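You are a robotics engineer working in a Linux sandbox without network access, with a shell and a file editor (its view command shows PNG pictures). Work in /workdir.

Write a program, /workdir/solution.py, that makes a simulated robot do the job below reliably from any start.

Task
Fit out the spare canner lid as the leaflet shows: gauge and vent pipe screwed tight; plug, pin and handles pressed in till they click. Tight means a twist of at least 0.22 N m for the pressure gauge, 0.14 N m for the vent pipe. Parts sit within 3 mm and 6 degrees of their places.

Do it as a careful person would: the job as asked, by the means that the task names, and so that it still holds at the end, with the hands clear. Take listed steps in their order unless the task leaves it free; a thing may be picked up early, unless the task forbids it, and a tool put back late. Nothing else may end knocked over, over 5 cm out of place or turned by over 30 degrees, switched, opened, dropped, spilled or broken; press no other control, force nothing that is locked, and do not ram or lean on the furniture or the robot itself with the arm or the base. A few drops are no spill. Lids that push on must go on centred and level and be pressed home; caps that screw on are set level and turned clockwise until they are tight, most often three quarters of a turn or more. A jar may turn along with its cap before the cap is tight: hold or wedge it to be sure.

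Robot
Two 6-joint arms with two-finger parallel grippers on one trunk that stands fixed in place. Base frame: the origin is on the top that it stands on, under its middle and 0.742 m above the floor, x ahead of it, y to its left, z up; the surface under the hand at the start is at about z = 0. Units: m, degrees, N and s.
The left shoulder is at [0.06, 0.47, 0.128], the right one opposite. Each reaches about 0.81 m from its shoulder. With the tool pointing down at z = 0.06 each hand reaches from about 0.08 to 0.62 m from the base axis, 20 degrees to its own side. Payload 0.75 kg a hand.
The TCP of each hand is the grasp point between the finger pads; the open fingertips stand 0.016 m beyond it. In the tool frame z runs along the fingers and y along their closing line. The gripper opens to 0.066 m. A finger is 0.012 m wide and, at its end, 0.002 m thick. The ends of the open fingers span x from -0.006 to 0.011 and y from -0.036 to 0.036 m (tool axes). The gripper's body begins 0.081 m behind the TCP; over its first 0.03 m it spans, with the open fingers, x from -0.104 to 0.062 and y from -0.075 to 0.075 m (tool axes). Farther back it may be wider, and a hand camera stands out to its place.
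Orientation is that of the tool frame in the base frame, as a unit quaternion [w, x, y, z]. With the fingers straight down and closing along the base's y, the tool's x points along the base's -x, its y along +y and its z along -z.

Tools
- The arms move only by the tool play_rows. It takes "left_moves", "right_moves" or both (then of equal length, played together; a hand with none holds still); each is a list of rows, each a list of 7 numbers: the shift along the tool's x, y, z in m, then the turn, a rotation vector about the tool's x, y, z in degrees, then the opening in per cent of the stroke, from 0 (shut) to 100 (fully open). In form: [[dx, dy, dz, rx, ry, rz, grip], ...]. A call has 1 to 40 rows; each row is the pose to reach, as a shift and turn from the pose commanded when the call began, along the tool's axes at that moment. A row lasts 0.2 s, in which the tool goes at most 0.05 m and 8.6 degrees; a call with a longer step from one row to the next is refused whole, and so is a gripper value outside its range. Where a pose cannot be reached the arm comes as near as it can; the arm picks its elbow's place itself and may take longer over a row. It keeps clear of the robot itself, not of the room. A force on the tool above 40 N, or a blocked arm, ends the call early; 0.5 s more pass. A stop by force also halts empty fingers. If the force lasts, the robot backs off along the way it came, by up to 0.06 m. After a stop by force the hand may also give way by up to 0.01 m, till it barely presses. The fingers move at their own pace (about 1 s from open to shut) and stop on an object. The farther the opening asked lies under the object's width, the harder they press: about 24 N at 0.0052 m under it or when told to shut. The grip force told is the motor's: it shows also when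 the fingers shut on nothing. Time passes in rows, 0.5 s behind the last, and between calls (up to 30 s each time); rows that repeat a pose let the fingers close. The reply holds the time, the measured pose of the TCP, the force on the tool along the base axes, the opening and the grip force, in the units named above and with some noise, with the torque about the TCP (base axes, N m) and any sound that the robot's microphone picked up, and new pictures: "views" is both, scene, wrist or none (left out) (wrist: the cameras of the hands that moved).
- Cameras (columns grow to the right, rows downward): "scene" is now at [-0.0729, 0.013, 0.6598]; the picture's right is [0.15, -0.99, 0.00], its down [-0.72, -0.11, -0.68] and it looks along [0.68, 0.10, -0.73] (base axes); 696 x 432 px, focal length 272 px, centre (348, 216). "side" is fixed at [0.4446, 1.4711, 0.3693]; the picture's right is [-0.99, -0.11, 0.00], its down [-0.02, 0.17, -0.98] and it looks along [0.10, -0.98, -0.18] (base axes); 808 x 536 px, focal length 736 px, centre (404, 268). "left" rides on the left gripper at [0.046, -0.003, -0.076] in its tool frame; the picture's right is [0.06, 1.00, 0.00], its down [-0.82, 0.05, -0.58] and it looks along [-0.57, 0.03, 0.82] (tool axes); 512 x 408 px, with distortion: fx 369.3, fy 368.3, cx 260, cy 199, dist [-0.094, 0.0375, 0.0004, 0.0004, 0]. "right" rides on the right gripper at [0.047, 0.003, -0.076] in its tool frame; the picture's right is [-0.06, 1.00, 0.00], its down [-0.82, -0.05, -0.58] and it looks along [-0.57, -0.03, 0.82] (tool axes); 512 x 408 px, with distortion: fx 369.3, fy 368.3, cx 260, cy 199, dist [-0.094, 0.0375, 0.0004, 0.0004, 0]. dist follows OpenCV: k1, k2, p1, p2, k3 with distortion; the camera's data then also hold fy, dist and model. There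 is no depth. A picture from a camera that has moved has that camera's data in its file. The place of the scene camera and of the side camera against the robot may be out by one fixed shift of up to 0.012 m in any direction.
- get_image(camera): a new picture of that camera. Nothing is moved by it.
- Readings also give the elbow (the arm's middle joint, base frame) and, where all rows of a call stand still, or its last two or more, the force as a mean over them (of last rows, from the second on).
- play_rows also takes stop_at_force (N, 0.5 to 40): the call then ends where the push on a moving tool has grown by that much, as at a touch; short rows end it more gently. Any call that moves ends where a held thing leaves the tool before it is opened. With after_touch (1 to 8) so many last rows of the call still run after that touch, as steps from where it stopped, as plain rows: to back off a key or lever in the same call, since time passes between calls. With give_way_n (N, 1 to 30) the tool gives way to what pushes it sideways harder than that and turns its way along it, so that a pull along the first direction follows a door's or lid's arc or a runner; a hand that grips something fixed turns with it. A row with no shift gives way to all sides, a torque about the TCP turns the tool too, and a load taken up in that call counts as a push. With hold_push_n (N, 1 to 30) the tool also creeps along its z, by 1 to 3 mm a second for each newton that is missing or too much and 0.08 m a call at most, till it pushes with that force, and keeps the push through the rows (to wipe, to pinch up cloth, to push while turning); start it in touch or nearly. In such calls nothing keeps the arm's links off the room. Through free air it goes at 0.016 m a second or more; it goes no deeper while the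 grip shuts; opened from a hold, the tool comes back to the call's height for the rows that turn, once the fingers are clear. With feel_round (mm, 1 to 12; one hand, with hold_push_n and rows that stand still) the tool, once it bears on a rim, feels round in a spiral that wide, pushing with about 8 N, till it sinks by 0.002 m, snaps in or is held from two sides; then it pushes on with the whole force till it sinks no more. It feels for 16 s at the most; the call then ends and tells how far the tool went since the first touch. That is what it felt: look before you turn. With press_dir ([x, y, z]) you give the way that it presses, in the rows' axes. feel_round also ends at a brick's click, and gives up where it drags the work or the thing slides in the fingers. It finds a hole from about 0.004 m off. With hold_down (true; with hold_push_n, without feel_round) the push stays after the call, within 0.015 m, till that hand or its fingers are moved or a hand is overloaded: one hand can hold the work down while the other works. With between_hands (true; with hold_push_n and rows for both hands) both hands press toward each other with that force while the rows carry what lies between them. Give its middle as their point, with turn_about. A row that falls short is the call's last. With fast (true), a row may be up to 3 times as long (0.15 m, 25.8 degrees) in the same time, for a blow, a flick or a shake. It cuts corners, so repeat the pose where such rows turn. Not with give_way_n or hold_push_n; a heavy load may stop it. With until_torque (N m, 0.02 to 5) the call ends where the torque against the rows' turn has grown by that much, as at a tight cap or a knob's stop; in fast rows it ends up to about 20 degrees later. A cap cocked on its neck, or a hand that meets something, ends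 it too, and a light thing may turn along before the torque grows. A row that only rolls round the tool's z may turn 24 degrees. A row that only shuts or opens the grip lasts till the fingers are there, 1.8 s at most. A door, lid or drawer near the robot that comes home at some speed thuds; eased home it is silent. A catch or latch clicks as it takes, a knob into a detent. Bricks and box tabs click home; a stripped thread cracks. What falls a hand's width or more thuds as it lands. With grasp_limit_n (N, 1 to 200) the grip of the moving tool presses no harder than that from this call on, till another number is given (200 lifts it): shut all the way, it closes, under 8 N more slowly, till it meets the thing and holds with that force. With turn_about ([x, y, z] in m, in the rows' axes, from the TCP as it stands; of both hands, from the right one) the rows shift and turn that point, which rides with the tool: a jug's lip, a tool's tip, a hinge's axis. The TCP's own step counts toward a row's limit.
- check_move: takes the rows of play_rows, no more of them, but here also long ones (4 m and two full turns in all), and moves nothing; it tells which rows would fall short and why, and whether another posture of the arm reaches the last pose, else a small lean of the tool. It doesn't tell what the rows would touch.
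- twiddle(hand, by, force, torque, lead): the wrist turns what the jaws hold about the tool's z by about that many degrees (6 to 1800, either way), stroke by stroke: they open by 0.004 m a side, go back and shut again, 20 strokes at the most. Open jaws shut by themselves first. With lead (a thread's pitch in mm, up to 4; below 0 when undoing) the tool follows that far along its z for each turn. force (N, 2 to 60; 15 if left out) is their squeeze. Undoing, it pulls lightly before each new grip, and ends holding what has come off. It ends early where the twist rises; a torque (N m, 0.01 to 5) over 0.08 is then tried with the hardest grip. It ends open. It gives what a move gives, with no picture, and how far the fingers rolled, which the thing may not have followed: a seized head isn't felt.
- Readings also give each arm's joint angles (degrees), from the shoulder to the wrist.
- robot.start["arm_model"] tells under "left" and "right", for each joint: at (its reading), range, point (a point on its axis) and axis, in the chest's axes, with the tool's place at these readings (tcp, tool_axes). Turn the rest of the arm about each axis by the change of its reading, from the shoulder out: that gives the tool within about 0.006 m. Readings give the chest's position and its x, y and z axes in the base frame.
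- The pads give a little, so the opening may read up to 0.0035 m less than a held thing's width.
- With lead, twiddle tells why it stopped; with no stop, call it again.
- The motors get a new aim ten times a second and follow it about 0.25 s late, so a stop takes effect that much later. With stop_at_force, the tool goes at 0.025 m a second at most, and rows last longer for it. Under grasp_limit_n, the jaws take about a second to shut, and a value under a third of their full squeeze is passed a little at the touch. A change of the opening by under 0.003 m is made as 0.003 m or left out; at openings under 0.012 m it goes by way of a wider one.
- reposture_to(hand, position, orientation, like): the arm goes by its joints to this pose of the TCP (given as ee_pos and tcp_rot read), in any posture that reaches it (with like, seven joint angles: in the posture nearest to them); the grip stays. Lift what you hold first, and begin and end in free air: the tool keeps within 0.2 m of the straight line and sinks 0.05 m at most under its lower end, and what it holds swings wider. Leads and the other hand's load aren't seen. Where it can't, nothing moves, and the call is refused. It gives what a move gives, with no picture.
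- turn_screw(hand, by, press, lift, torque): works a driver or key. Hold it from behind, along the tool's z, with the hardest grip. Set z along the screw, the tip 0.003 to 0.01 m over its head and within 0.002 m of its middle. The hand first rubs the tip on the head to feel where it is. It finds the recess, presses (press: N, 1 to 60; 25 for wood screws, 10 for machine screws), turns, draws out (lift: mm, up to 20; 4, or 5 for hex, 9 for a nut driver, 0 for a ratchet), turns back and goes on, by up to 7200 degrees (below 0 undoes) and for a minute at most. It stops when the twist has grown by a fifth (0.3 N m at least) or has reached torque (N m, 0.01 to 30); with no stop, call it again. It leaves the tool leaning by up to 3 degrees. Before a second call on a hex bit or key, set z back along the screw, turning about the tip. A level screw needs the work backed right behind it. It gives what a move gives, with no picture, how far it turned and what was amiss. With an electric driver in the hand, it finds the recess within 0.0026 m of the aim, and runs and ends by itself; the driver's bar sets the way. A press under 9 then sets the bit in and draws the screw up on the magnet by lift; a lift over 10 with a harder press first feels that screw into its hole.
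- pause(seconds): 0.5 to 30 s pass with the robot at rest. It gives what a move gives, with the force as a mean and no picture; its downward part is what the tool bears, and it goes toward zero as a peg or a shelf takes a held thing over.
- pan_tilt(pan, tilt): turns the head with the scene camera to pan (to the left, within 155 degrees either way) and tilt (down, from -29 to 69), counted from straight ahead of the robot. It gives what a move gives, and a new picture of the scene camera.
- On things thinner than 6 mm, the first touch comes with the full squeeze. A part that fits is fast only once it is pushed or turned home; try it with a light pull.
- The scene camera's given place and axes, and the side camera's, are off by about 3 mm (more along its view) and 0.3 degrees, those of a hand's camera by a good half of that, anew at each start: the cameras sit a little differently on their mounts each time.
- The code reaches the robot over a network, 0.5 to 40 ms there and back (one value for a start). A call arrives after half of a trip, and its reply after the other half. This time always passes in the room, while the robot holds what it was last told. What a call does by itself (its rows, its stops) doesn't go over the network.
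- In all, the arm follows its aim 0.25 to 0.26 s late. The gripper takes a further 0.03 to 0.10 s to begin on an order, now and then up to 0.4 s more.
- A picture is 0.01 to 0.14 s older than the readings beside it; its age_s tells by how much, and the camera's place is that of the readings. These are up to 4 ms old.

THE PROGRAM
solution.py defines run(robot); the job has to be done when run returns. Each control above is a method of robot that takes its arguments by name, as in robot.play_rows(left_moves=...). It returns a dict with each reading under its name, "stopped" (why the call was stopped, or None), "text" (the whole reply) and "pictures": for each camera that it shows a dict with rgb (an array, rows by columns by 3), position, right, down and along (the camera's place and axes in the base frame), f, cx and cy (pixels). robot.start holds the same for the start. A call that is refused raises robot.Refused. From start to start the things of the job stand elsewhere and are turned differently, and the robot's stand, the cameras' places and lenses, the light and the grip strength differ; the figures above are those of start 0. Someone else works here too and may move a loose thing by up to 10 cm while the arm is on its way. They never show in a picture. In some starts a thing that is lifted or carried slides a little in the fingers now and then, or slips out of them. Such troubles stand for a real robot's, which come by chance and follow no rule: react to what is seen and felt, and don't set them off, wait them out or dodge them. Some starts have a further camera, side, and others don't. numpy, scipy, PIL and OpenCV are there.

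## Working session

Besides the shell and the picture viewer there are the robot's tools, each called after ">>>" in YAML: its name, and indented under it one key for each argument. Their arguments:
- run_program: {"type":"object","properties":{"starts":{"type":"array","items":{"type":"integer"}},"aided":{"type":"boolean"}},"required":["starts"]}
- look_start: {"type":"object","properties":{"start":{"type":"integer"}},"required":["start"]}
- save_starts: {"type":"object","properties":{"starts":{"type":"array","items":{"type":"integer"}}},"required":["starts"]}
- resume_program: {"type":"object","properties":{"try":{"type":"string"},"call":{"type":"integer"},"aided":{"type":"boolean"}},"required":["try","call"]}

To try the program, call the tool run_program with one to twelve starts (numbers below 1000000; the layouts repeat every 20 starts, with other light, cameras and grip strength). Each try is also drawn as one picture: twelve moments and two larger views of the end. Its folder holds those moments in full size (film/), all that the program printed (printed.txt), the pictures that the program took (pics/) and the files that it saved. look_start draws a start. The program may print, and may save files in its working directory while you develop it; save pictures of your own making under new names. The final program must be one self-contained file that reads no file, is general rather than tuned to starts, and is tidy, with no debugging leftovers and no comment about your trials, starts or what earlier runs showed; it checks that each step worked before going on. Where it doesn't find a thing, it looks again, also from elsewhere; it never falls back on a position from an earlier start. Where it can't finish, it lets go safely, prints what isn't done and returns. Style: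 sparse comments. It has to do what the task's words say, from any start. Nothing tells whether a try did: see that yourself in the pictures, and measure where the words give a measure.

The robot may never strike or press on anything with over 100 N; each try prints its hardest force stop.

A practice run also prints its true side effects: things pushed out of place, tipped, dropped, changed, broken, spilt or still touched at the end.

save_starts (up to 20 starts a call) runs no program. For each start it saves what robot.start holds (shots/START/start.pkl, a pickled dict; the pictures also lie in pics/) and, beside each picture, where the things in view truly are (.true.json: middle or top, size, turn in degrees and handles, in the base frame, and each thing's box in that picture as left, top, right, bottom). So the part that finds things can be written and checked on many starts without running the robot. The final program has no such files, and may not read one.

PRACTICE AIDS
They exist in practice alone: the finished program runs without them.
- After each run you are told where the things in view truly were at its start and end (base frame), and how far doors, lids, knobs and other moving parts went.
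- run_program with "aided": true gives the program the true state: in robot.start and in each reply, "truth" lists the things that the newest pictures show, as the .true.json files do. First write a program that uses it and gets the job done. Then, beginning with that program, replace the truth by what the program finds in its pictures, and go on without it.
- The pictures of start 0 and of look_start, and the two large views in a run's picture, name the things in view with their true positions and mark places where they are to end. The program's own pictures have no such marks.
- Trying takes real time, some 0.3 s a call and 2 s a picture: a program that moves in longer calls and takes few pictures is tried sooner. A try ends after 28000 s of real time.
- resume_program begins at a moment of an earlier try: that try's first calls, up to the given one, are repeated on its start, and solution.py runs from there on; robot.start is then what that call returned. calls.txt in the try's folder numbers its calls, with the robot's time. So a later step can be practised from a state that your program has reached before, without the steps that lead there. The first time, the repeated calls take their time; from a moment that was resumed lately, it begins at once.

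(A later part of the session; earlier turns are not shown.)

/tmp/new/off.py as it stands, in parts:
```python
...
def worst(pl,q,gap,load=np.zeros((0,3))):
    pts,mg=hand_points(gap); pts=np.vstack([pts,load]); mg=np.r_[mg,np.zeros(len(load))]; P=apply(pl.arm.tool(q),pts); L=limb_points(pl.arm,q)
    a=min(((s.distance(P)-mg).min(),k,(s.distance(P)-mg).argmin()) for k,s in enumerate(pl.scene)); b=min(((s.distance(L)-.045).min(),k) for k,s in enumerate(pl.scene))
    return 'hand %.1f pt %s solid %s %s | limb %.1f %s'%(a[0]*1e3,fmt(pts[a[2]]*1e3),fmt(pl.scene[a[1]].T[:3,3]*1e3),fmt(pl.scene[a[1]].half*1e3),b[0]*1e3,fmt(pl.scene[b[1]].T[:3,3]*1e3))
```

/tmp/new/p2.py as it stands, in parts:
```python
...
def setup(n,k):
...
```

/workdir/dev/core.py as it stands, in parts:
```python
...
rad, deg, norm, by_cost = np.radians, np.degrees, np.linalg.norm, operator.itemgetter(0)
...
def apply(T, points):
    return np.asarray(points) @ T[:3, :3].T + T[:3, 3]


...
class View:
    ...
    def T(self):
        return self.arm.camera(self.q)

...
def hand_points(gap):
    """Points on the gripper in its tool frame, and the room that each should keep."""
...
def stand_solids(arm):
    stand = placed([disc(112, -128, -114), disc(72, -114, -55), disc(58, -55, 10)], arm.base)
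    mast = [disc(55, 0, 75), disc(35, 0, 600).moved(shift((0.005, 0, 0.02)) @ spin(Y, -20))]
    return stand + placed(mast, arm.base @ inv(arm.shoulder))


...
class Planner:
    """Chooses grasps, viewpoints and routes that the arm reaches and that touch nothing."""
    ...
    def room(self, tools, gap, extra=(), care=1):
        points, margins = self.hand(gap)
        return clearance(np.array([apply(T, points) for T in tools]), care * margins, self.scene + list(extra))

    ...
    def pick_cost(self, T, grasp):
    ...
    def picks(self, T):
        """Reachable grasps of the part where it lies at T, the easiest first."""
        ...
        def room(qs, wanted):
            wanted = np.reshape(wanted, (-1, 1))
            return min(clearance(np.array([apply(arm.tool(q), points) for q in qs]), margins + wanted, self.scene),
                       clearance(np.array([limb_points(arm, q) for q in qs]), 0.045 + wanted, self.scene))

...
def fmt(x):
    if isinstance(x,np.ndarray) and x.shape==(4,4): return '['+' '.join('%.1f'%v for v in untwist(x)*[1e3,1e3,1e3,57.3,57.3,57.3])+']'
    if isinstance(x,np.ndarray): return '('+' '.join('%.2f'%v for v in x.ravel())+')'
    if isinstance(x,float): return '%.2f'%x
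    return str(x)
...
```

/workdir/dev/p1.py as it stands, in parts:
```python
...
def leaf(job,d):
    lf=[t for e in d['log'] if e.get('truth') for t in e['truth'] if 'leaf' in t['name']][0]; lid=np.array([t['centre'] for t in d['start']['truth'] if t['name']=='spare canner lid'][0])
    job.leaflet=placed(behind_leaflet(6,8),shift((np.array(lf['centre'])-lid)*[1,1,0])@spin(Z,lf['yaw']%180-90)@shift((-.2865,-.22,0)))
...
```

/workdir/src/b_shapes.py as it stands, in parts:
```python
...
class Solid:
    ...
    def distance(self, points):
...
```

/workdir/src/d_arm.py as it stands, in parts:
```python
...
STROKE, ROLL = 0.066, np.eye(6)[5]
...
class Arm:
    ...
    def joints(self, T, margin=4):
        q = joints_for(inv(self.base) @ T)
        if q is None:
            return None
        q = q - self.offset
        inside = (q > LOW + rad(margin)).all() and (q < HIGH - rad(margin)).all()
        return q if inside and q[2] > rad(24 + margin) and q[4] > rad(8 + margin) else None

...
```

```bash
cd /workdir/dev; cat p2.py p4.py p5.py; cat off.py; cat logger.py
```

```text
from off import *
import core
from d2 import runs
OUT={**pickle.load(open('/tmp/close0.pkl','rb')),**pickle.load(open('/tmp/close1.pkl','rb'))}
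def setup(n,k):
    run=[r for r in runs if int(r[9:])==n][0]
    d,arms=load(run); job=Job(Fake(d['start'])); job.arms=arms
    for a in arms.values(): a.q=a.parking
    for i,p in enumerate(job.parts):
        if (run,i) in OUT:
            p.T=OUT[run,i][0]
            if p.kind is HANDLE and p.T[2,2]<-.5: p.T=p.T@shift(2*p.kind.middle)@spin(X,180)
            p.T=tidy(p.kind,p.T)
        else: p.T=shift(p.holder[0]-p.kind.middle)
        if i<k: p.T=job.seat(p)@spin(Z,-90*(p.kind is GAUGE)); p.done=p.placed=True
    p=job.parts[k]; seats=[shift(Z*p.kind.drop)@job.seat(p)@spin(Z,y) for y in range(0,360,180 if p.kind is HANDLE else 15)]
    return d,job,p,arms[p.side],seats
if __name__=='__main__':
  for n,k in ((32,7),(22,7)):
    d,job,p,a,seats=setup(n,k); g,places=Planner(job,a,p).plan(seats); pl=Planner(job,a,p); c,place=pl.best_place(places,g)
    a.q=a.joints(shift(Z*.035)@p.T@g.T); a.gap=g.width; goal=a.joints(shift(Z*(p.kind.entry+.02))@place@g.T); load_=apply(inv(g.T),p.kind.hull[::3])
    print(deg(a.q),deg(goal),pl.route(goal,load_) is not None)
    for qq in np.linspace(a.q,goal,6): print(worst(pl,qq,a.gap,load_))
  for n,k in ((25,2),(27,2),(33,1),(39,1),(35,9),(21,9)):
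    d,job,p,a,seats=setup(n,k); pl=Planner(job,a,p); picks=pl.picks(p.T); print(n,p.kind.name,fmt(p.T),'base',fmt(a.base),len(picks))
    ok=[(g.key,round(c,1)) for c,g in picks if pl.pick_cost(p.T,g)<9]; print(' ok',len(ok),ok[:12])
    rs=sorted(((pl.room([p.T@g.T],g.opening),i) for i,(c,g) in enumerate(picks)),reverse=True)[:4]
    for r,i in rs: print('  ',picks[i][1].key,worst(pl,a.joints(p.T@picks[i][1].T),picks[i][1].opening))
from off import *
d,job=state('039_start65','before 3' if 0 else 'before 2')
arm=job.arms['left']; part=job.parts[2]
fits=[e for e in d['log'] if e['tag']=='fit' and e['kind']=='vent pipe']; held=[e for e in d['log'] if e['tag']=='held' and e['kind']=='vent pipe']
part.T=fits[0]['T']; job.arms['right'].q=job.arms['right'].parking
pl=Planner(job,arm,part); g,places=pl.plan(job.seats(part)); print(g.key)
def rep(g):
    for k,T in enumerate(job.seats(part)):
        ps=pl.place_poses(T,g); qs=[arm.joints(P,margin=-20) for P in ps]
        if all(q is not None for q in qs):
            r=min(pl.room([ps[0],between(ps[0],ps[1],.5),ps[1]],g.width),pl.room([ps[0],ps[2]],g.opening))
            if r>-.01: print(k*15,pl.strain(ps),'room %.1f'%(r*1e3),deg(qs[0]).round(0),deg(qs[1]).round(0),deg(qs[2]).round(0),worst(pl,qs[0],g.opening))
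rep(g)
g2=copy.copy(g); g2.T=inv(inv(arm.tool(held[0]['q']))@held[0]['T']); print(fmt(inv(g.T)@g2.T)); rep(g2)
from off import *
d,job=state('039_start74','before 3')
arm=job.arms['left']; part=job.parts[3]
fits=[e for e in d['log'] if e['tag']=='fit' and e['kind']=='weight']
part.T=fits[1]['T']; job.arms['right'].q=job.arms['right'].parking
Arm.may_go=lambda a,q:True
pl=Planner(job,arm,part); picks=pl.picks(part.T); print(fmt(part.T),fmt(arm.base),len(picks))
out=[]; seen=set()
for c,g in picks:
    pc=pl.pick_cost(part.T,g)
    q=arm.joints(part.T@g.T); k=(g.key[1],round(deg(q[5])/30),round(deg(q[3])/20))
    if pc<9 and k not in seen:
        seen.add(k); P=apply(part.T@g.T,hand_points(STROKE)[0]); print(g.key,'%.2f %.2f'%(c,pc),deg(q).round(0),'%.0f'%(1e3*min(s.distance(P).min() for s in stand_solids(arm)))); out.append(q)
pickle.dump(out,open('/tmp/qs.pkl','wb'))
import sys,pickle,glob,time; sys.path.insert(0,'/workdir/dev')
from core import *
np.set_printoptions(suppress=True,linewidth=220,precision=4)
class Fake:
    Refused=KeyError
    def __init__(s,start): s.start=start
def _may(a,q):
    P=apply(frames(q)[-1],hand_points(.04)[0]); return disc(100,-140,-55).distance(P).min()>.015
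Arm.may_go=_may
def load(run):
    d=pickle.load(open(f'/workdir/runs/{run}/log.pkl','rb')); arms={s:Arm(Fake(d['start']),s) for s in ('left','right')}
    for s,a in arms.items(): a.adopt(d['errors'][s])
    return d,arms
def view(e,arms):
    a=arms[e['side']]; a.q=e['q']; a.gap=e['gap']; return View(a,e['pic'])
def show(x): return (np.array(x)*[1e3,1e3,1e3,57.3,57.3,57.3]).round(1)
def overlay(v,items,sc=2,crop=None,flip=True,sp=3):
    im=cv2.resize(v.rgb[...,::-1],None,fx=sc,fy=sc,interpolation=cv2.INTER_CUBIC)
    for k,(shape,T) in enumerate(items):
        _,uv,_,_,seen=v.sample(shape,T,sp)
        for u in uv[seen]: cv2.circle(im,tuple(((u+.5)*sc*8-4).round().astype(int)),5,[(0,255,0),(255,0,255),(255,255,0),(0,0,255)][k%4],-1,cv2.LINE_AA,3)
    if crop is not None:
        (u,w),h=crop; h=int(h*sc); u=int(np.clip(u,0,511)*sc); w=int(np.clip(w,0,407)*sc); im=cv2.copyMakeBorder(im,h,h,h,h,0)[w:w+2*h,u:u+2*h]
    return im[::-1,::-1].copy() if flip else im
def sheet(ims,cols,out='/workdir/view/a.png'):
    h=max(i.shape[0] for i in ims); w=max(i.shape[1] for i in ims); rows=(len(ims)+cols-1)//cols
    M=np.zeros((rows*h,cols*w,3),np.uint8)
    for k,i in enumerate(ims): M[k//cols*h:k//cols*h+i.shape[0],k%cols*w:k%cols*w+i.shape[1]]=i
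    cv2.imwrite(out,M)
def label(im,t): cv2.putText(im,t,(3,12),0,0.42,(0,255,0),1); return im
def state(run,name):
    d=pickle.load(open(f'/workdir/runs/{run}/log.pkl','rb')); job=thaw(Fake(d['start']),run,name); return d,job
def worst(pl,q,gap,load=np.zeros((0,3))):
    pts,mg=hand_points(gap); pts=np.vstack([pts,load]); mg=np.r_[mg,np.zeros(len(load))]; P=apply(pl.arm.tool(q),pts); L=limb_points(pl.arm,q)
    a=min(((s.distance(P)-mg).min(),k,(s.distance(P)-mg).argmin()) for k,s in enumerate(pl.scene)); b=min(((s.distance(L)-.045).min(),k) for k,s in enumerate(pl.scene))
    return 'hand %.1f pt %s solid %s %s | limb %.1f %s'%(a[0]*1e3,fmt(pts[a[2]]*1e3),fmt(pl.scene[a[1]].T[:3,3]*1e3),fmt(pl.scene[a[1]].half*1e3),b[0]*1e3,fmt(pl.scene[b[1]].T[:3,3]*1e3))
import pickle,time as _time
LOG=[]; CALLS=[0]; TRUTH={}; T0=_time.time()
np.set_printoptions(suppress=True,linewidth=250,precision=3)
def note(tag,**kw): LOG.append(dict(tag=tag,call=CALLS[0],**kw))
def note_view(tag,v,**kw):
    a=v.arm; p=a.reply['pictures'][a.side]
    note(tag,side=a.side,q=v.q,gap=v.gap,pic=p,truth=a.reply.get('truth'),errors=a.errors.copy(),t=a.reply['time_s'],**kw)
def fmt(x):
    if isinstance(x,np.ndarray) and x.shape==(4,4): return '['+' '.join('%.1f'%v for v in untwist(x)*[1e3,1e3,1e3,57.3,57.3,57.3])+']'
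    if isinstance(x,np.ndarray): return '('+' '.join('%.2f'%v for v in x.ravel())+')'
    if isinstance(x,float): return '%.2f'%x
    return str(x)
_OUT=[]
def say(*a):
    line=' '.join(['%d|%.0f|%.0f'%(CALLS[0],_time.time()-T0,TRUTH.get('t',0)),*map(fmt,a)])
    if __name__=='core': print(line)
    else:
        if not _OUT: _OUT.append(open('log.txt','w'))
        print(line,file=_OUT[0],flush=True)
        if a[0] in('TROUBLE','GAVE UP','ALL DONE','NOT DONE'): print(line[:90])
NAMES={'washer':'gauge washer','gauge':'pressure gauge','vent pipe':'vent pipe','weight':'regulator weight','ring':'weight ring','plug':'safety plug','pin':'lock pin','handle':'lid handle'}
def truth_of(arm,part,T):
    c=apply(T,part.kind.middle); ts=[t for t in arm.reply.get('truth') or [] if t['name']==NAMES[part.kind.name]]
    if not ts or 'lid' not in TRUTH: return ''
    t=min(ts,key=lambda t:norm(t['centre']-TRUTH['lid']-c)); return 'true-est %s tilt %s/%.1f yaw %s'%(fmt((t['centre']-TRUTH['lid']-c)*1e3),t['tilt'],angle(T[:3,2],Z),t['yaw'])
def lid_truth(arm):
    return ' '.join('true (%.0f %.0f) %.0f'%(*(np.array(t['centre'])-TRUTH['lid'])[:2]*1e3,t['yaw']+90) for t in arm.reply.get('truth') or [] if t['name']=='spare canner lid' and 'lid' in TRUTH)
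LIMIT=3000
class Counting:
    def __init__(s,r): s.r=r; s.start=r.start; s.Refused=r.Refused
    def __getattr__(s,n):
        f=getattr(s.r,n)
        def g(*a,**k):
            CALLS[0]+=1; r=f(*a,**k)
            if isinstance(r,dict):
                TRUTH['t']=r.get('time_s',TRUTH.get('t',0))
                if r.get('time_s',0)>TRUTH.get('until',LIMIT) and not TRUTH.get('late'): TRUTH['late']=1; raise Lost('dev time limit')
                if r.get('stopped'): say('  STOPPED',r['stopped'])
                for key in r:
                    if 'sound' in key or 'heard' in key: say('  SOUND',key,r[key])
            return r
        return g
def freeze(job):
    return dict(arms={s:{k:(v if k!='reply' else {a:b for a,b in v.items() if a!='pictures'}) for k,v in a.__dict__.items() if k not in('robot','sight')} for s,a in job.arms.items()},
      parts=[{k:v for k,v in p.__dict__.items() if k not in('kind','views','grasp')} for p in job.parts],truth=dict(TRUTH),call=CALLS[0],
      job={k:v for k,v in job.__dict__.items() if isinstance(v,np.ndarray)},leaflet=job.leaflet[0].T@inv(behind_leaflet(6,8)[0].T) if job.leaflet[0].half[1]<.25 else None)
MARKS={}
def mark(job,name): MARKS[name]=pickle.loads(pickle.dumps(freeze(job))); say('MARK',name)
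def thaw(robot,run,name):
    d=pickle.load(open(f'/workdir/runs/{run}/log.pkl','rb')); m=d['marks'][name]; now=robot.start; robot.start=d['start']; job=Job(robot)
    for s,a in job.arms.items(): a.sight=View(a,d['start']['pictures'][s]); a.__dict__.update(m['arms'][s])
    for p,v in zip(job.parts,m['parts']): p.__dict__.update(v)
    job.__dict__.update(m.get('job',{})); TRUTH.update(m['truth']); CALLS[0]=m['call']
    if m.get('leaflet') is not None: job.leaflet=placed(behind_leaflet(6,8),m['leaflet'])
    return job
def save_log(arms,start):
    pickle.dump(dict(log=LOG,start=start,errors={s:a.errors for s,a in arms.items()},marks=MARKS,trace=TRACE),open('log.pkl','wb'))
def seed_truth(job,robot):
    tr={}
    for t in robot.start['truth']: tr.setdefault(t['name'],[]).append(np.array(t['centre']))
    TRUTH['lid']=lid=tr['spare canner lid'][0]*[1,1,0]
    for p in job.parts:
        cs=tr.get(NAMES[p.kind.name],[])
        if p.kind is HANDLE: cs[:]=sorted(cs,key=lambda c:c[1]*(1 if p.side=='right' else -1))
        if cs: p.centre=cs.pop(0)-lid; p.T=shift(p.centre-p.kind.middle)
TRACE=[]
_play=Arm.play
def _traced(self,aims,**o):
    a0=self.aim.copy()
    try: return _play(self,aims,**o)
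    finally: TRACE.append(dict(call=CALLS[0],side=self.side,a0=a0,a1=np.array(aims[-1]),q=self.q.copy(),F=self.force.copy(),M=self.torque,gap=self.gap,t=self.reply['time_s'],o=list(o),wind=self.wind.copy(),tool=self.tool(),n=len(aims)))
Arm.play=_traced
def seed_lid(robot):
    for t in robot.start.get('truth') or []:
        if t['name']=='spare canner lid': TRUTH['lid']=np.array(t['centre'])*[1,1,0]
```

```bash
cd /workdir; cat src/c_vision.py
```

```text
# ---------------------------------------------------------------- pictures

FINGER = np.array([[-22.9, 6.0, -44.4], [-1.1, -0.1, 15.2], [8.9, 0.15, 16.4], [16.9, 21.3, -27.1]]) * MM


class View:
    """One picture of a hand's camera; its pose follows the arm's current calibration."""

    def __init__(self, arm, picture):
        self.arm, self.q, self.gap, self.rgb = arm, arm.q.copy(), arm.gap, picture['rgb']
        self.focal = np.array([picture['f'], picture.get('fy', picture['f'])])
        self.centre = np.array([picture['cx'], picture['cy']])
        self.dist = picture.get('dist', np.zeros(5))
        self.size = np.array(self.rgb.shape[1::-1])
        self.smooth = cv2.GaussianBlur(self.rgb.astype(np.float32), (0, 0), 0.7)
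        self.mean = cv2.GaussianBlur(self.smooth, (0, 0), 2.5) + 14
        self.free = self.past_fingers()
        self.maps = {}

    @property
    def T(self):
        return self.arm.camera(self.q)

    def project(self, points):
        k1, k2, p1, p2, _ = self.dist
        n = points[..., :2] / np.maximum(points[..., 2:], MM)
        x, y, r2 = n[..., :1], n[..., 1:], (n * n).sum(-1, keepdims=True)
        skew = np.concatenate([2 * p1 * x * y + p2 * (r2 + 2 * x * x),
                               2 * p2 * x * y + p1 * (r2 + 2 * y * y)], -1)
        return (n * (1 + k1 * r2 + k2 * r2 * r2) + skew) * self.focal + self.centre

    def pixels(self, points):
        return self.project(apply(inv(self.T), points))

    def lookup(self, table, uv):
        u, v = np.moveaxis(np.clip(np.rint(uv), 0, self.size - 1).astype(int), -1, 0)
        return table[..., v, u]

    def finger(self, sign, mount):
        """Corners of a finger's outline in the camera's frame."""
        return apply(inv(mount), (FINGER + Y * self.gap / 2) * [1, sign, 1])

    def past_fingers(self):
        mask = np.ones(self.rgb.shape[:2], np.uint8)
        for sign in (1, -1):
            corners = self.finger(sign, self.arm.mount)
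            edge = np.vstack([np.linspace(a, b, 12) for a, b in zip(corners, corners[1:])])
            edge = self.project(edge[np.abs(edge[:, 0] / edge[:, 2]) < 0.85])
            far = self.centre[0] + sign * 600
            hull = np.vstack([[(far, 900), (edge[0, 0], 900)], edge, [(far, edge[-1, 1] - 25)]])
            cv2.fillPoly(mask, [np.rint(hull).astype(np.int32)], 0)
        mask[0] = mask[-1] = mask[:, 0] = mask[:, -1] = 0
        return cv2.erode(mask, np.ones((7, 7), np.uint8)) > 0

    def profile(self, image, uv, normals, steps):
        grid = uv[:, None] + normals[:, None] * steps[:, None]
        return cv2.remap(image, grid.astype(np.float32), None, cv2.INTER_LINEAR, borderMode=cv2.BORDER_REPLICATE)

    def mount_from_fingers(self):
        """How the camera sits against the fingers: normal equations for a twist of its mount."""
        def marks(x):
            points, tangents = [], []
            for sign in (1, -1):
                corners = self.finger(sign, twist(x) @ self.arm.nominal_mount)
                for a, b, n in zip(corners, corners[1:], (24, 7, 24)):
                    points.append(np.linspace(a, b, n)[1:-1])
                    tangents.append(np.tile((b - a) * sign, (n - 2, 1)))
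            points, tangents = np.vstack(points), np.vstack(tangents)
            uv = self.project(points)
            return uv, unit(self.project(points + tangents * 1e-3) - uv)[:, ::-1] * [1, -1]

        x = np.zeros(6)
        for reach in (30, 20, 10, 5, 3, 3):
            (uv, normals), s = marks(x), np.arange(-reach, reach + 0.1, 0.5)
            rise = np.maximum(np.diff(self.profile(self.smooth.mean(2), uv, normals, s)), 0)
            s = s[1:] - 0.25
            share = rise ** 2 * (np.abs(s - s[rise.argmax(1), None]) < 1.6)
            offset = (share * s).sum(1) / (share.sum(1) + 1e-9)
            weight = (rise.max(1) > 5) & (uv > 4).all(1) & (uv < self.size - 5).all(1)
            weight = weight / (1 + (offset / (0.3 * reach)) ** 2)
            J = np.array([((marks(x + step)[0] - uv) * normals).sum(1) for step in np.eye(6) * 1e-5]).T / 1e-5
            info = J.T @ (J * weight[:, None])
            pull = J.T @ (weight * offset) + info @ x
            x = np.linalg.solve(info + spread(2, 0.3), pull)
        return info, pull

    def sample(self, shape, T, spacing, others=()):
        """Edge points of a shape at T with their pixels, image normals and silhouette flags."""
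        M = inv(self.T) @ T
        eye = inv(M)[:3, 3]
        points, tangents, outer = outline(shape, eye, spacing * norm(eye) / self.focal[0])
        uv = self.project(apply(M, points))
        along = unit(self.project(apply(M, points + tangents * 1e-4)) - uv)
        seen = self.lookup(self.free, uv) & ~covered(others, apply(T, points), self.T[:3, 3])
        return points, uv, along[:, ::-1] * [1, -1], outer, seen

    @staticmethod
    def contrast(change, mean):
        """Colour change against the local colour; a change of hue counts more than one of shade."""
        size = norm(mean, axis=-1, keepdims=True)
        shade = (change * mean).sum(-1, keepdims=True) / size ** 2 * mean
        return (shade + 2.5 * (change - shade)) / size

    def nearest_edges(self, uv, normals, reach):
        """Offset to the likeliest edge along each normal, and how clear that edge is."""
        s = np.arange(-reach - 1, reach + 1.01, 0.5)
        along = normals[:, ::-1] * [1, -1]
        colours = sum(self.profile(self.smooth, uv + k * along, normals, s) for k in (-1.5, 0, 1.5)) / 3
        change, s = colours[:, 2:] - colours[:, :-2], s[1:-1]
        size = norm(change, axis=2)
        e = norm(self.contrast(change, self.profile(self.mean, uv, normals, s)), axis=2)
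        peak = (size[:, 1:-1] >= size[:, :-2]) & (size[:, 1:-1] > size[:, 2:])
        liking = peak * (e / (e + 0.06) * np.exp(-(s / reach) ** 2))[:, 1:-1]
        i, k = np.arange(len(uv)), liking.argmax(1) + 1
        a, b, c = size[i, k - 1], size[i, k], size[i, k + 1]
        offset = s[k] + 0.5 * np.clip(0.5 * (a - c) / np.minimum(a - 2 * b + c, -1e-9), -0.5, 0.5)
        return offset, peak[i, k - 1] * e[i, k] ** 2 / (e[i, k] ** 2 + 0.04 ** 2)

    def responses(self, slack, faint=0.025):
        """For eight directions: how much of an edge facing that way lies within slack pixels."""
        if slack not in self.maps:
            image = cv2.GaussianBlur(self.smooth, (0, 0), 0.7)
            gx, gy = (self.contrast(cv2.Sobel(image, -1, *d) / 8, self.mean) for d in ((1, 0), (0, 1)))
            xx, yy, xy = (gx * gx).sum(2), (gy * gy).sum(2), (gx * gy).sum(2)
            kernel = cv2.getStructuringElement(cv2.MORPH_ELLIPSE, (2 * slack + 1,) * 2)
            maps = []
            for a in np.arange(8) * np.pi / 8:
                e = (np.cos(a) ** 2 * xx + np.sin(2 * a) * xy + np.sin(a) ** 2 * yy).astype(np.float32)
                e = self.free * e / (e + 6 * (xx + yy - e) + faint ** 2)
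                maps.append(cv2.GaussianBlur(cv2.dilate(e, kernel), (0, 0), 0.3 + 0.6 * slack))
            self.maps[slack] = np.where(self.free, maps, 0.25).astype(np.float32)
        return self.maps[slack]

    def shows(self, points):
        local = apply(inv(self.T), points)
        return self.lookup(self.free, self.project(local)) & (norm(local[..., :2], axis=-1) < local[..., 2])

    def silhouette(self, solids):
        mask = np.zeros(self.free.shape, np.uint8)
        for solid in solids:
            local = apply(inv(self.T), hull([solid], 0.02))
            local = local[norm(local[:, :2], axis=1) < 1.3 * local[:, 2]]
            if len(local) > 2:
                cv2.fillConvexPoly(mask, cv2.convexHull(np.rint(self.project(local)).astype(np.int32)), 1)
        return cv2.dilate(mask, np.ones((7, 7), np.uint8)) > 0

    def painted(self, kind):
        """Where the picture has the colour of this kind of part."""
        r, g, b = self.smooth.transpose(2, 0, 1)
        total = r + g + b + 30
        return self.free & kind.paint((r - g) / total, (g - b) / total, total / np.median(total[self.free]))

    def score(self, uv, normals, slack):
        bins = np.rint(np.arctan2(normals[:, 1], normals[:, 0]) * 8 / np.pi).astype(int) % 8
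        u, v = np.moveaxis(np.clip(np.rint(uv), 0, self.size - 1).astype(int), -1, 0)
        return self.responses(slack)[bins, v, u]


class Fit:
    """The pose of a shape that best matches the edges in some views, starting from a guess."""

    def __init__(self, shape, T, views, prior, reaches=(6, 4, 3, 2, 2), others=(), slop=0.0, spacing=3):
        guess, drift = T, np.zeros((len(views), 2))
        for reach in reaches:
            self.info, pull, found = np.zeros((6, 6)), np.zeros(6), []
            marks = []
            for view, d in zip(views, drift):
                points, uv, normals, outer, seen = view.sample(shape, T, spacing, others)
                if seen.sum() < 8:
                    found.append(None)
                    continue
                points, uv, normals, outer = points[seen], uv[seen], normals[seen], outer[seen]
                offset, clear = view.nearest_edges(uv + d, normals, reach)
                weight = np.where(outer, 1, 0.6)
                marks.append((weight * clear * np.exp(-(offset / 1.2) ** 2), weight))
                weight = weight * clear / (1 + (offset / (0.35 * reach)) ** 2)
                M = inv(view.T) @ T
                J = np.array([((view.project(apply(M @ twist(step), points)) - uv) * normals).sum(1)
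                              for step in np.eye(6) * 1e-5]).T / 1e-5
                J = np.c_[J, normals]
                H, g = J.T @ (J * weight[:, None]), J.T @ (weight * (offset + normals @ d))
                K = np.linalg.inv(H[6:, 6:] + np.eye(2) / (slop + 1e-3) ** 2)
                self.info += H[:6, :6] - H[:6, 6:] @ K @ H[6:, :6]
                pull += g[:6] - H[:6, 6:] @ K @ g[6:]
                found.append((K, H[6:, :6], g[6:]))
            x = np.linalg.solve(self.info + prior, pull + prior @ untwist(inv(T) @ guess))
            T = T @ twist(x)
            for k, terms in enumerate(found):
                if terms:
                    drift[k] = terms[0] @ (terms[2] - terms[1] @ x)
        self.T = T
        self.count = sum(len(w) for _, w in marks)
        self.quality = sum(m.sum() for m, _ in marks) / (sum(w.sum() for _, w in marks) + 5)


def peaks(scores, places, apart, count):
    """Indices of the best scores whose places lie apart from each other."""
    scores, best = scores.astype(float), []
    while len(best) < count and np.isfinite(scores.max()):
        best.append(scores.argmax())
        scores[(np.abs(places - places[best[-1]]) < apart).all(1)] = -np.inf
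    return best


def locate(shape, view, reach, turn, others=()):
    """Fit a shape that stands within reach (m) and turn (degrees) of where the view expects it."""
    points, _, normals, _, seen = view.sample(shape, np.eye(4), 8, others)
    if reach < 0.05:
        points, normals = points[seen], normals[seen]
    step = 4.5 * norm(view.T[:3, 3]) / view.focal[0]
    across = np.arange(-(reach // step), reach // step + 1) * step
    offsets = np.array(list(itertools.product(across, across, [0])))
    back = inv(view.T)
    guesses, scores = [], []
    for yaw, rise in itertools.product(np.arange(-turn, turn + 0.1, 3), (-0.01, 0, 0.01)):
        T = shift(Z * rise) @ spin(Z, yaw)
        uv = view.project(apply(back, apply(T, points) + offsets[:, None]))
        scores.append(view.score(uv, normals, 3).mean(1))
        guesses.append(np.c_[offsets + Z * rise, np.zeros((len(offsets), 2)), np.full(len(offsets), rad(yaw))])
    scores, guesses = np.concatenate(scores), np.vstack(guesses)
    fits = [Fit(shape, twist(guesses[k]), [view], spread(10, 4), (10, 8, 6, 4, 3, 2, 2), others, spacing=4)
            for k in peaks(scores, guesses, [1.5 * step, 1.5 * step, 1, 1, 1, 0.07], 4)]
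    return max(fits, key=lambda fit: fit.quality)


def search(kind, views, centre, known, keep=6):
    """Likely poses of a part that rests on the table or the known solids, its middle near a point."""
    reach = [0.012 + 0.4 * kind.radius] * 2 + [0.018]
    pixel = min(norm(view.T[:3, 3] - centre) / view.focal[0] for view in views)
    slack = int(np.clip(0.06 * kind.radius / pixel, 2, 6))
    across = [np.arange(-(r // step), r // step + 1) * step for r, step in zip(reach, [1.5 * slack * pixel] * 3)]
    places = centre + np.stack(np.meshgrid(*across, indexing='ij'), -1).reshape(-1, 3)
    poses = np.array([pose(R, centre - R @ kind.middle) for R in kind.turns])
    low = np.array([(kind.hull @ T[2, :3]).min() + T[2, 3] - centre[2] for T in poses])
    afloat = np.min([places[:, 2]] + [solid.distance(places) for solid in known], 0) + low[:, None]
    scores = -1.0 * (places[:, 2] + low[:, None] < -5 * MM) - 30 * np.maximum(afloat - 4 * MM, 0)
    for view in views:
        cells, index = np.unique(np.rint((view.pixels(places) - view.pixels(centre)) / slack), axis=0,
                                 return_inverse=True)
        for T, score in zip(poses, scores):
            _, uv, normals, outer, _ = view.sample(kind.shape, T, 2.5 * slack)
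            weight = np.where(outer, 1, 0.6)
            score += (view.score(uv + slack * cells[:, None], normals, slack) @ weight / (weight.sum() + 5))[index.ravel()]
        best = np.argsort(-scores.max(1))[:max(40, len(poses) // 2)]
        poses, scores = poses[best], scores[best]
    return [shift(places[score.argmax()] - centre) @ T for T, score in zip(poses[:keep], scores)]




def blobs(kind, views, known, spots, count):
    """The spots where something of this size and colour shows that the known solids don't explain."""
    total, weight = np.zeros((2, len(spots)))
    for view in views:
        def blurred(image):
            small = cv2.resize(image.astype(np.float32), None, fx=0.25, fy=0.25, interpolation=cv2.INTER_AREA)
            return cv2.resize(cv2.GaussianBlur(small, (0, 0), 190 * kind.radius), tuple(view.size))

        unknown, uv = ~view.silhouette(known), view.pixels(spots)
        edges = np.array([blurred(e ** 2 * unknown * view.free) for e in view.responses(0, 0.06)])
        corners = np.sqrt(edges[:4] * edges[4:]).mean(0) * blurred(view.painted(kind) & unknown)
        trust = view.shows(spots) * view.lookup(blurred(view.free), uv) ** 2
        total += trust * view.lookup(corners, uv)
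        weight += trust
    return [spots[k] for k in peaks(total / (weight + 0.3), spots, max(0.025, kind.radius), count) if total[k] > 0]


def merit(kind, fit, views, known):
    """How well a fitted part agrees with the edges and colours, and with what it has to rest on."""
    inside = apply(fit.T, kind.middle + 0.8 * (kind.hull - kind.middle))
    share = np.concatenate([view.lookup(view.painted(kind), view.pixels(inside))[view.shows(inside)] for view in views])
    colour = min(1, 0.4 + 2 * share.sum() / (len(share) + 1))
    support = 1 / (1 + (clearance(apply(fit.T, kind.hull), 0, known) / 0.012) ** 4)
    return fit.quality * colour * support * (0.85 if kind is HANDLE and fit.T[2, 2] < -0.5 else 1)




def dial_side(T, views):
    """Positive if the gauge's printed dial lies on the side of its own y, negative if on the other."""
    u, v = np.mgrid[-24:25, -24:25] * MM
    evidence = 0
    for view, side in itertools.product(views, (1, -1)):
        face = apply(T, np.stack([u, np.full(u.shape, side * 11.2 * MM), v + 50 * MM], -1))
        square_on = side * T[:3, 1] @ unit(view.T[:3, 3] - face[24, 24])
        inside = (np.hypot(u, v) < 21 * MM) & view.shows(face)
        if 0.3 < square_on < 0.9 and inside.sum() > 400:
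            grey = view.lookup(view.smooth.mean(2), view.pixels(face))
            ink = (cv2.morphologyEx(grey, cv2.MORPH_CLOSE, np.ones((5, 5))) - grey > 0.17 * grey + 12)[inside].mean()
            say('dial', side, square_on, ink, np.median(grey[inside]))  #D
            evidence += side * square_on * np.clip(ink / 0.05 - 1, -1, 1)
    return evidence
```

```bash
cd /workdir/dev; cat > p6.py <<'E'
from p1 import *
for n in (21,22):
    d,job,p,a,seats=setup(n,9); leaf(job,d); pl=Planner(job,a,p); picks=pl.picks(p.T); print(n,p.kind.name,fmt(p.T),'base',fmt(a.base),len(picks))
    ok=[(g.key,round(c,1)) for c,g in picks if pl.pick_cost(p.T,g)<9]; print(' ok',len(ok),ok[:12])
    rs=sorted(((pl.room([p.T@g.T],g.opening),i) for i,(c,g) in enumerate(picks)),reverse=True)[:8]
    for r,i in rs:
        g=picks[i][1]; at=p.T@g.T; P=apply(at,hand_points(STROKE)[0])
        print('  ',g.key,worst(pl,a.joints(at),g.opening),'stand %.0f'%(1e3*min(s.distance(P).min() for s in stand_solids(a))),deg(a.joints(at)).round())
    print([ (t['name'],t['centre'],t['yaw'],t['tilt']) for t in d['start']['truth'] if 'handle' in t['name'] or 'lid' in t['name']])
E
python3 p6.py
```

```text
21 handle [-135.6 -337.4 4.4 3.7 -0.3 140.0] base [-193.0 -466.1 128.9 0.1 0.2 -1.1] 341
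 ok 0 []
   (4, 0, 2.5, 180) hand 1.6 pt (-1.10 24.00 16.00) solid (10.00 0.00 6.00) (160.00 360.00 6.00) | limb 53.3 (-193.09 -466.11 106.39) stand 4 [ 71. -26. 157.   1.  51. 107.]
   (4, 0, 2.5, 0) hand 1.5 pt (8.90 -24.00 16.00) solid (10.00 0.00 6.00) (160.00 360.00 6.00) | limb 55.4 (-193.09 -466.11 106.39) stand 3 [ 73. -26. 157.   1.  51. -71.]
   (4, -12, 2.5, 0) hand 1.1 pt (-1.10 -24.00 16.00) solid (10.00 0.00 6.00) (160.00 360.00 6.00) | limb 69.6 (-193.09 -466.11 106.39) stand 4 [ 87. -20. 154. -12.  55. -49.]
   (4, 12, 2.5, 180) hand 0.8 pt (8.90 24.00 16.00) solid (10.00 0.00 6.00) (160.00 360.00 6.00) | limb 66.9 (-193.09 -466.11 106.39) stand 5 [ 86. -21. 154. -12.  55. 129.]
   (4, -12, 2.5, 180) hand 0.6 pt (-22.00 -75.00 -111.00) solid (-193.09 -466.11 106.39) (58.00 58.00 32.50) | limb 43.2 (-193.09 -466.11 106.39) stand 3 [ 54. -27. 160.  17.  51.  79.]
   (4, -25, 2.5, 0) hand 0.4 pt (-1.10 -24.00 16.00) solid (10.00 0.00 6.00) (160.00 360.00 6.00) | limb 87.9 (-193.09 -466.11 106.39) stand 4 [ 98. -11. 149. -20.  62. -33.]
   (0, 0, 2.5, 180) hand 0.4 pt (-1.10 24.00 16.00) solid (10.00 0.00 6.00) (160.00 360.00 6.00) | limb 46.5 (-193.09 -466.11 106.39) stand -2 [ 62. -28. 159.   1.  52.  97.]
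   (4, 12, 2.5, 0) hand 0.3 pt (8.90 -24.00 16.00) solid (10.00 0.00 6.00) (160.00 360.00 6.00) | limb 44.7 (-193.09 -466.11 106.39) stand 3 [ 56. -27. 159.  17.  51. -99.]
[('lid handle', [0.181, 0.266, 0.023], -131.0, 0), ('lid handle', [0.109, -0.342, 0.023], -130.0, 0), ('spare canner lid', [0.245, -0.005, 0.042], -90.0, 0)]
22 handle [-90.8 -334.4 11.0 -0.7 -1.8 153.3] base [-178.8 -467.3 129.1 0.0 -0.0 -1.0] 369
 ok 0 []
   (2, 0, 2.5, 0) hand 7.9 pt (-1.10 22.00 16.00) solid (10.00 0.00 6.00) (160.00 360.00 6.00) | limb 66.4 (-178.77 -467.31 106.55) stand 17 [ 50. -25. 155.  -3.  47. -99.]
   (2, 0, 2.5, 180) hand 7.5 pt (8.90 -22.00 16.00) solid (10.00 0.00 6.00) (160.00 360.00 6.00) | limb 67.9 (-178.77 -467.31 106.55) stand 17 [ 48. -25. 154.  -3.  47.  79.]
   (2, -12, 2.5, 180) hand 7.3 pt (-1.10 22.00 16.00) solid (10.00 0.00 6.00) (160.00 360.00 6.00) | limb 78.3 (-178.77 -467.31 106.55) stand 17 [ 34. -19. 152.  10.  52.  57.]
   (2, -12, 2.5, 0) hand 7.3 pt (-1.10 -22.00 16.00) solid (10.00 0.00 6.00) (160.00 360.00 6.00) | limb 60.1 (-178.77 -467.31 106.55) stand 16 [ 66. -25. 156. -19.  48. -71.]
   (2, 12, 2.5, 0) hand 6.9 pt (8.90 -22.00 16.00) solid (10.00 0.00 6.00) (160.00 360.00 6.00) | limb 76.3 (-178.77 -467.31 106.55) stand 17 [  35.  -20.  152.   10.   52. -121.]
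   (0, 0, 2.5, 0) hand 6.9 pt (-1.10 24.00 16.00) solid (10.00 0.00 6.00) (160.00 360.00 6.00) | limb 62.3 (-178.77 -467.31 106.55) stand 12 [ 59. -26. 155.  -3.  48. -89.]
   (0, 0, 2.5, 180) hand 6.9 pt (8.90 -24.00 16.00) solid (10.00 0.00 6.00) (160.00 360.00 6.00) | limb 63.0 (-178.77 -467.31 106.55) stand 12 [ 56. -26. 155.  -3.  48.  88.]
   (4, 0, 2.5, 0) hand 6.8 pt (-1.10 24.00 16.00) solid (10.00 0.00 6.00) (160.00 360.00 6.00) | limb 61.9 (-178.77 -467.31 106.55) stand 12 [ 68. -26. 155.  -4.  48. -80.]
[('lid handle', [0.103, 0.273, 0.023], 131.0, 0), ('lid handle', [0.154, -0.339, 0.023], -117.0, 0), ('spare canner lid', [0.245, -0.005, 0.042], -90.0, 0)]
```

```bash
cd /workdir; ls runs | tail -40; ls shots | head -30; ls shots/1 shots/1/pics 2>/dev/null
```

```text
031_start28
031_start29
032_start30
032_start31
032_start32
032_start33
032_start34
032_start35
032_start36
032_start37
032_start38
032_start39
032_start40
032_start44
033_start41
033_start42
033_start46
033_start49
034_start49
035_start49
036_start41
037_start41
038_start39
038_start60
038_start64
038_start74
039_start39
039_start60
039_start63
039_start64
039_start65
039_start66
039_start68
039_start71
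039_start73
039_start74
039_start75
039_start78
040_start65
040_start74
0
1
10
11
12
13
14
15
16
17
18
19
2
3
4
5
6
7
8
9
shots/1:
pics
start.pkl

shots/1/pics:
000_left.json
000_left.png
000_left.true.json
000_right.json
000_right.png
000_right.true.json
000_scene.json
000_scene.png
000_scene.true.json
000_side.json
000_side.png
000_side.true.json
```

```bash
cd /workdir/runs; for r in 033_start41 033_start42 036_start41 037_start41; do echo == $r; grep -n "before 9" -A40 $r/log.txt | cut -c1-170 | grep -v "  to\|settled" | head -40; done
```

```text
== 033_start41
== 033_start42
== 036_start41
== 037_start41grep: 033_start41/log.txt: No such file or directory
grep: 033_start42/log.txt: No such file or directory
grep: 036_start41/log.txt: No such file or directory
grep: 037_start41/log.txt: No such file or directory
```

View /workdir/shots/1/pics/000_side.png

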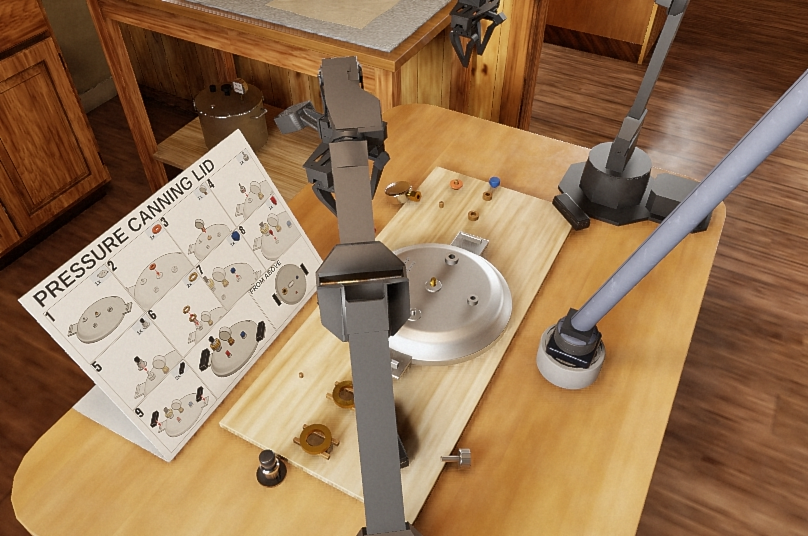

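```bash
cd /workdir/runs; for r in 033_start41 033_start42 036_start41 037_start41; do echo == $r; ls $r; grep -n "before 9" -A40 $r/printed.txt | cut -c1-170 | grep -v "  to\|settled" | head -30; done; cat ../dev/cm1.py ../dev/cm2.py | head -70
```

```text
== 033_start41
calls.txt
film
film.png
log.pkl
pics
printed.txt
solution.py
== 033_start42
calls.txt
film
film.png
log.pkl
pics
printed.txt
solution.py
== 036_start41
calls.txt
film
film.png
log.pkl
pics
printed.txt
solution.py
134:1080|1565 MARK before 9
135-1091|1590 examine handle 3 (0.80) (-136.52 -337.50 21.48) true-est (0.52 0.50 1.52) tilt 0/2.1 yaw -130.0
136-1164|1617 plan handle 2.79 (4, -40, 4, 0) direct
137-1168|1623 pre 0.81 179 0.79 [-2.0 -1.4 -0.2 -2.0 1.4 0.0] [-0.8 -0.8 -0.3 -1.3 0.4 0.1]
138-1171|1627 at [0.3 -0.4 -0.1 0.0 -0.1 0.1]
139-1172|1628 grip [0.3 -0.8 -0.4 0.1 -0.2 -0.1] 29.10 30.00 32.80
140-1174|1631 held 0.78 245 [-1.1 0.0 0.3 -0.0 1.8 -0.3] 29.10 true-est (-0.77 0.43 1.04) tilt 1/2.0 yaw -131.0
141-1176|1641 held 0.71 244 [0.1 0.2 -0.4 -0.0 -0.2 -0.1] 29.10 true-est (0.43 -0.20 0.65) tilt 2/0.2 yaw 90.0
142-1176|1642 aside 0.65 27 (-0.30 0.07 0.61)
147-1186|1676   STOPPED stopped in row 3 (right hand): it sank and bears again, or is held from two sides; the commanded pose is now the measured one
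148-1187|1679   felt [-0.5 1.0 -2.7 1.4 -0.7 -0.1]
149-1196|1694 lid 0.60 426 [-0.2 -1.1 0.0 -0.0 -0.0 -0.3]
150-1196|1694 examine handle 3 (0.77) (-1.48 -159.91 39.06) true-est (0.48 -1.09 0.94) tilt 0/4.0 yaw 89.0
151-1196|1694 off [-0.4 0.9 -0.2 -3.9 -0.3 -0.7] 3.95
152-1202|1707   SOUND heard snap
153-1202|1707   push 10 [-1.1 0.4 -1.4 0.1 -0.4 -0.2] (-4.00 -5.70 15.30)
154-1205|1713 ALL DONE
== 037_start41
calls.txt
film
film.png
leaf0.png
leaf1.png
leaf2.png
leaf3.png
leaf4.png
pics
printed.txt
solution.py
import re
def run(robot):
    robot=Counting(robot); job=Job(robot); a=job.arms['left']
    a.swing(a.parking)
    back=inv(frames(a.aim)[-1]); out=[]; rng=np.random.default_rng(0)
    while len(out)<420:
        az=rng.uniform(-1.6,-0.1); yaw=rng.uniform(-170,170); pitch=rng.uniform(-65,65); roll=rng.uniform(-25,25)*(rng.random()<.5); z=rng.choice([0.0,0.02,0.06,0.11]); grip=rng.choice([100,50,0])
        Ts=[shift(np.array([r*np.cos(az),r*np.sin(az),z-0.128]))@facing(yaw+deg(az),pitch)@spin(X,roll) for r in np.linspace(0.275,0.08,40)]
        qs=[joints_for(T) for T in Ts]
        ok=[q is not None and (q>LOW+.05).all() and (q<HIGH-.05).all() and q[4]>.15 for q in qs]
        n=ok.index(False) if False in ok else 40
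        if n<15: continue
        rows=[]
        for T in Ts[:n]:
            s=untwist(back@T); rows.append([*s[:3],*deg(s[3:]),grip])
        try: r=robot.check_move(left_moves=np.array(rows).tolist())
        except robot.Refused as e: print(e); continue
        out.append(dict(az=az,yaw=yaw,pitch=pitch,roll=roll,z=z,grip=grip,Ts=Ts[:n],qs=qs[:n],text=r['text']))
    pickle.dump(out,open('cm.pkl','wb'))
from off import *
import re
out=pickle.load(open('/workdir/runs/035_start49/cm.pkl','rb'))
D=[]
for o in out:
    m=re.search(r'\(row (\d+): the arm would meet',o['text'])
    if m and int(m.group(1))>1:
        k=int(m.group(1))-1; T=o['Ts'][k]; pts,mg=hand_points(o['grip']*STROKE/100); D.append((apply(T,pts),mg,o,T,pts))
print(len(D))
for name,mk in (('cyl',lambda R,H:[disc(R,-140,H),disc(58,-55,10)]),('box',lambda R,H:[block(R,R,-140,H),disc(58,-55,10)])):
  for H in (-90,-80,-70,-60,-50):
    for R in (70,80,90,100,110):
        st=mk(R,H); d=np.array([min(s.distance(P).min() for s in st) for P,mg,o,T,_ in D if o['z']<.1])*1e3
        print(name,R,H,'sd %.1f'%d.std(),np.percentile(d,[0,5,50,95,99,100]).round(0))
```

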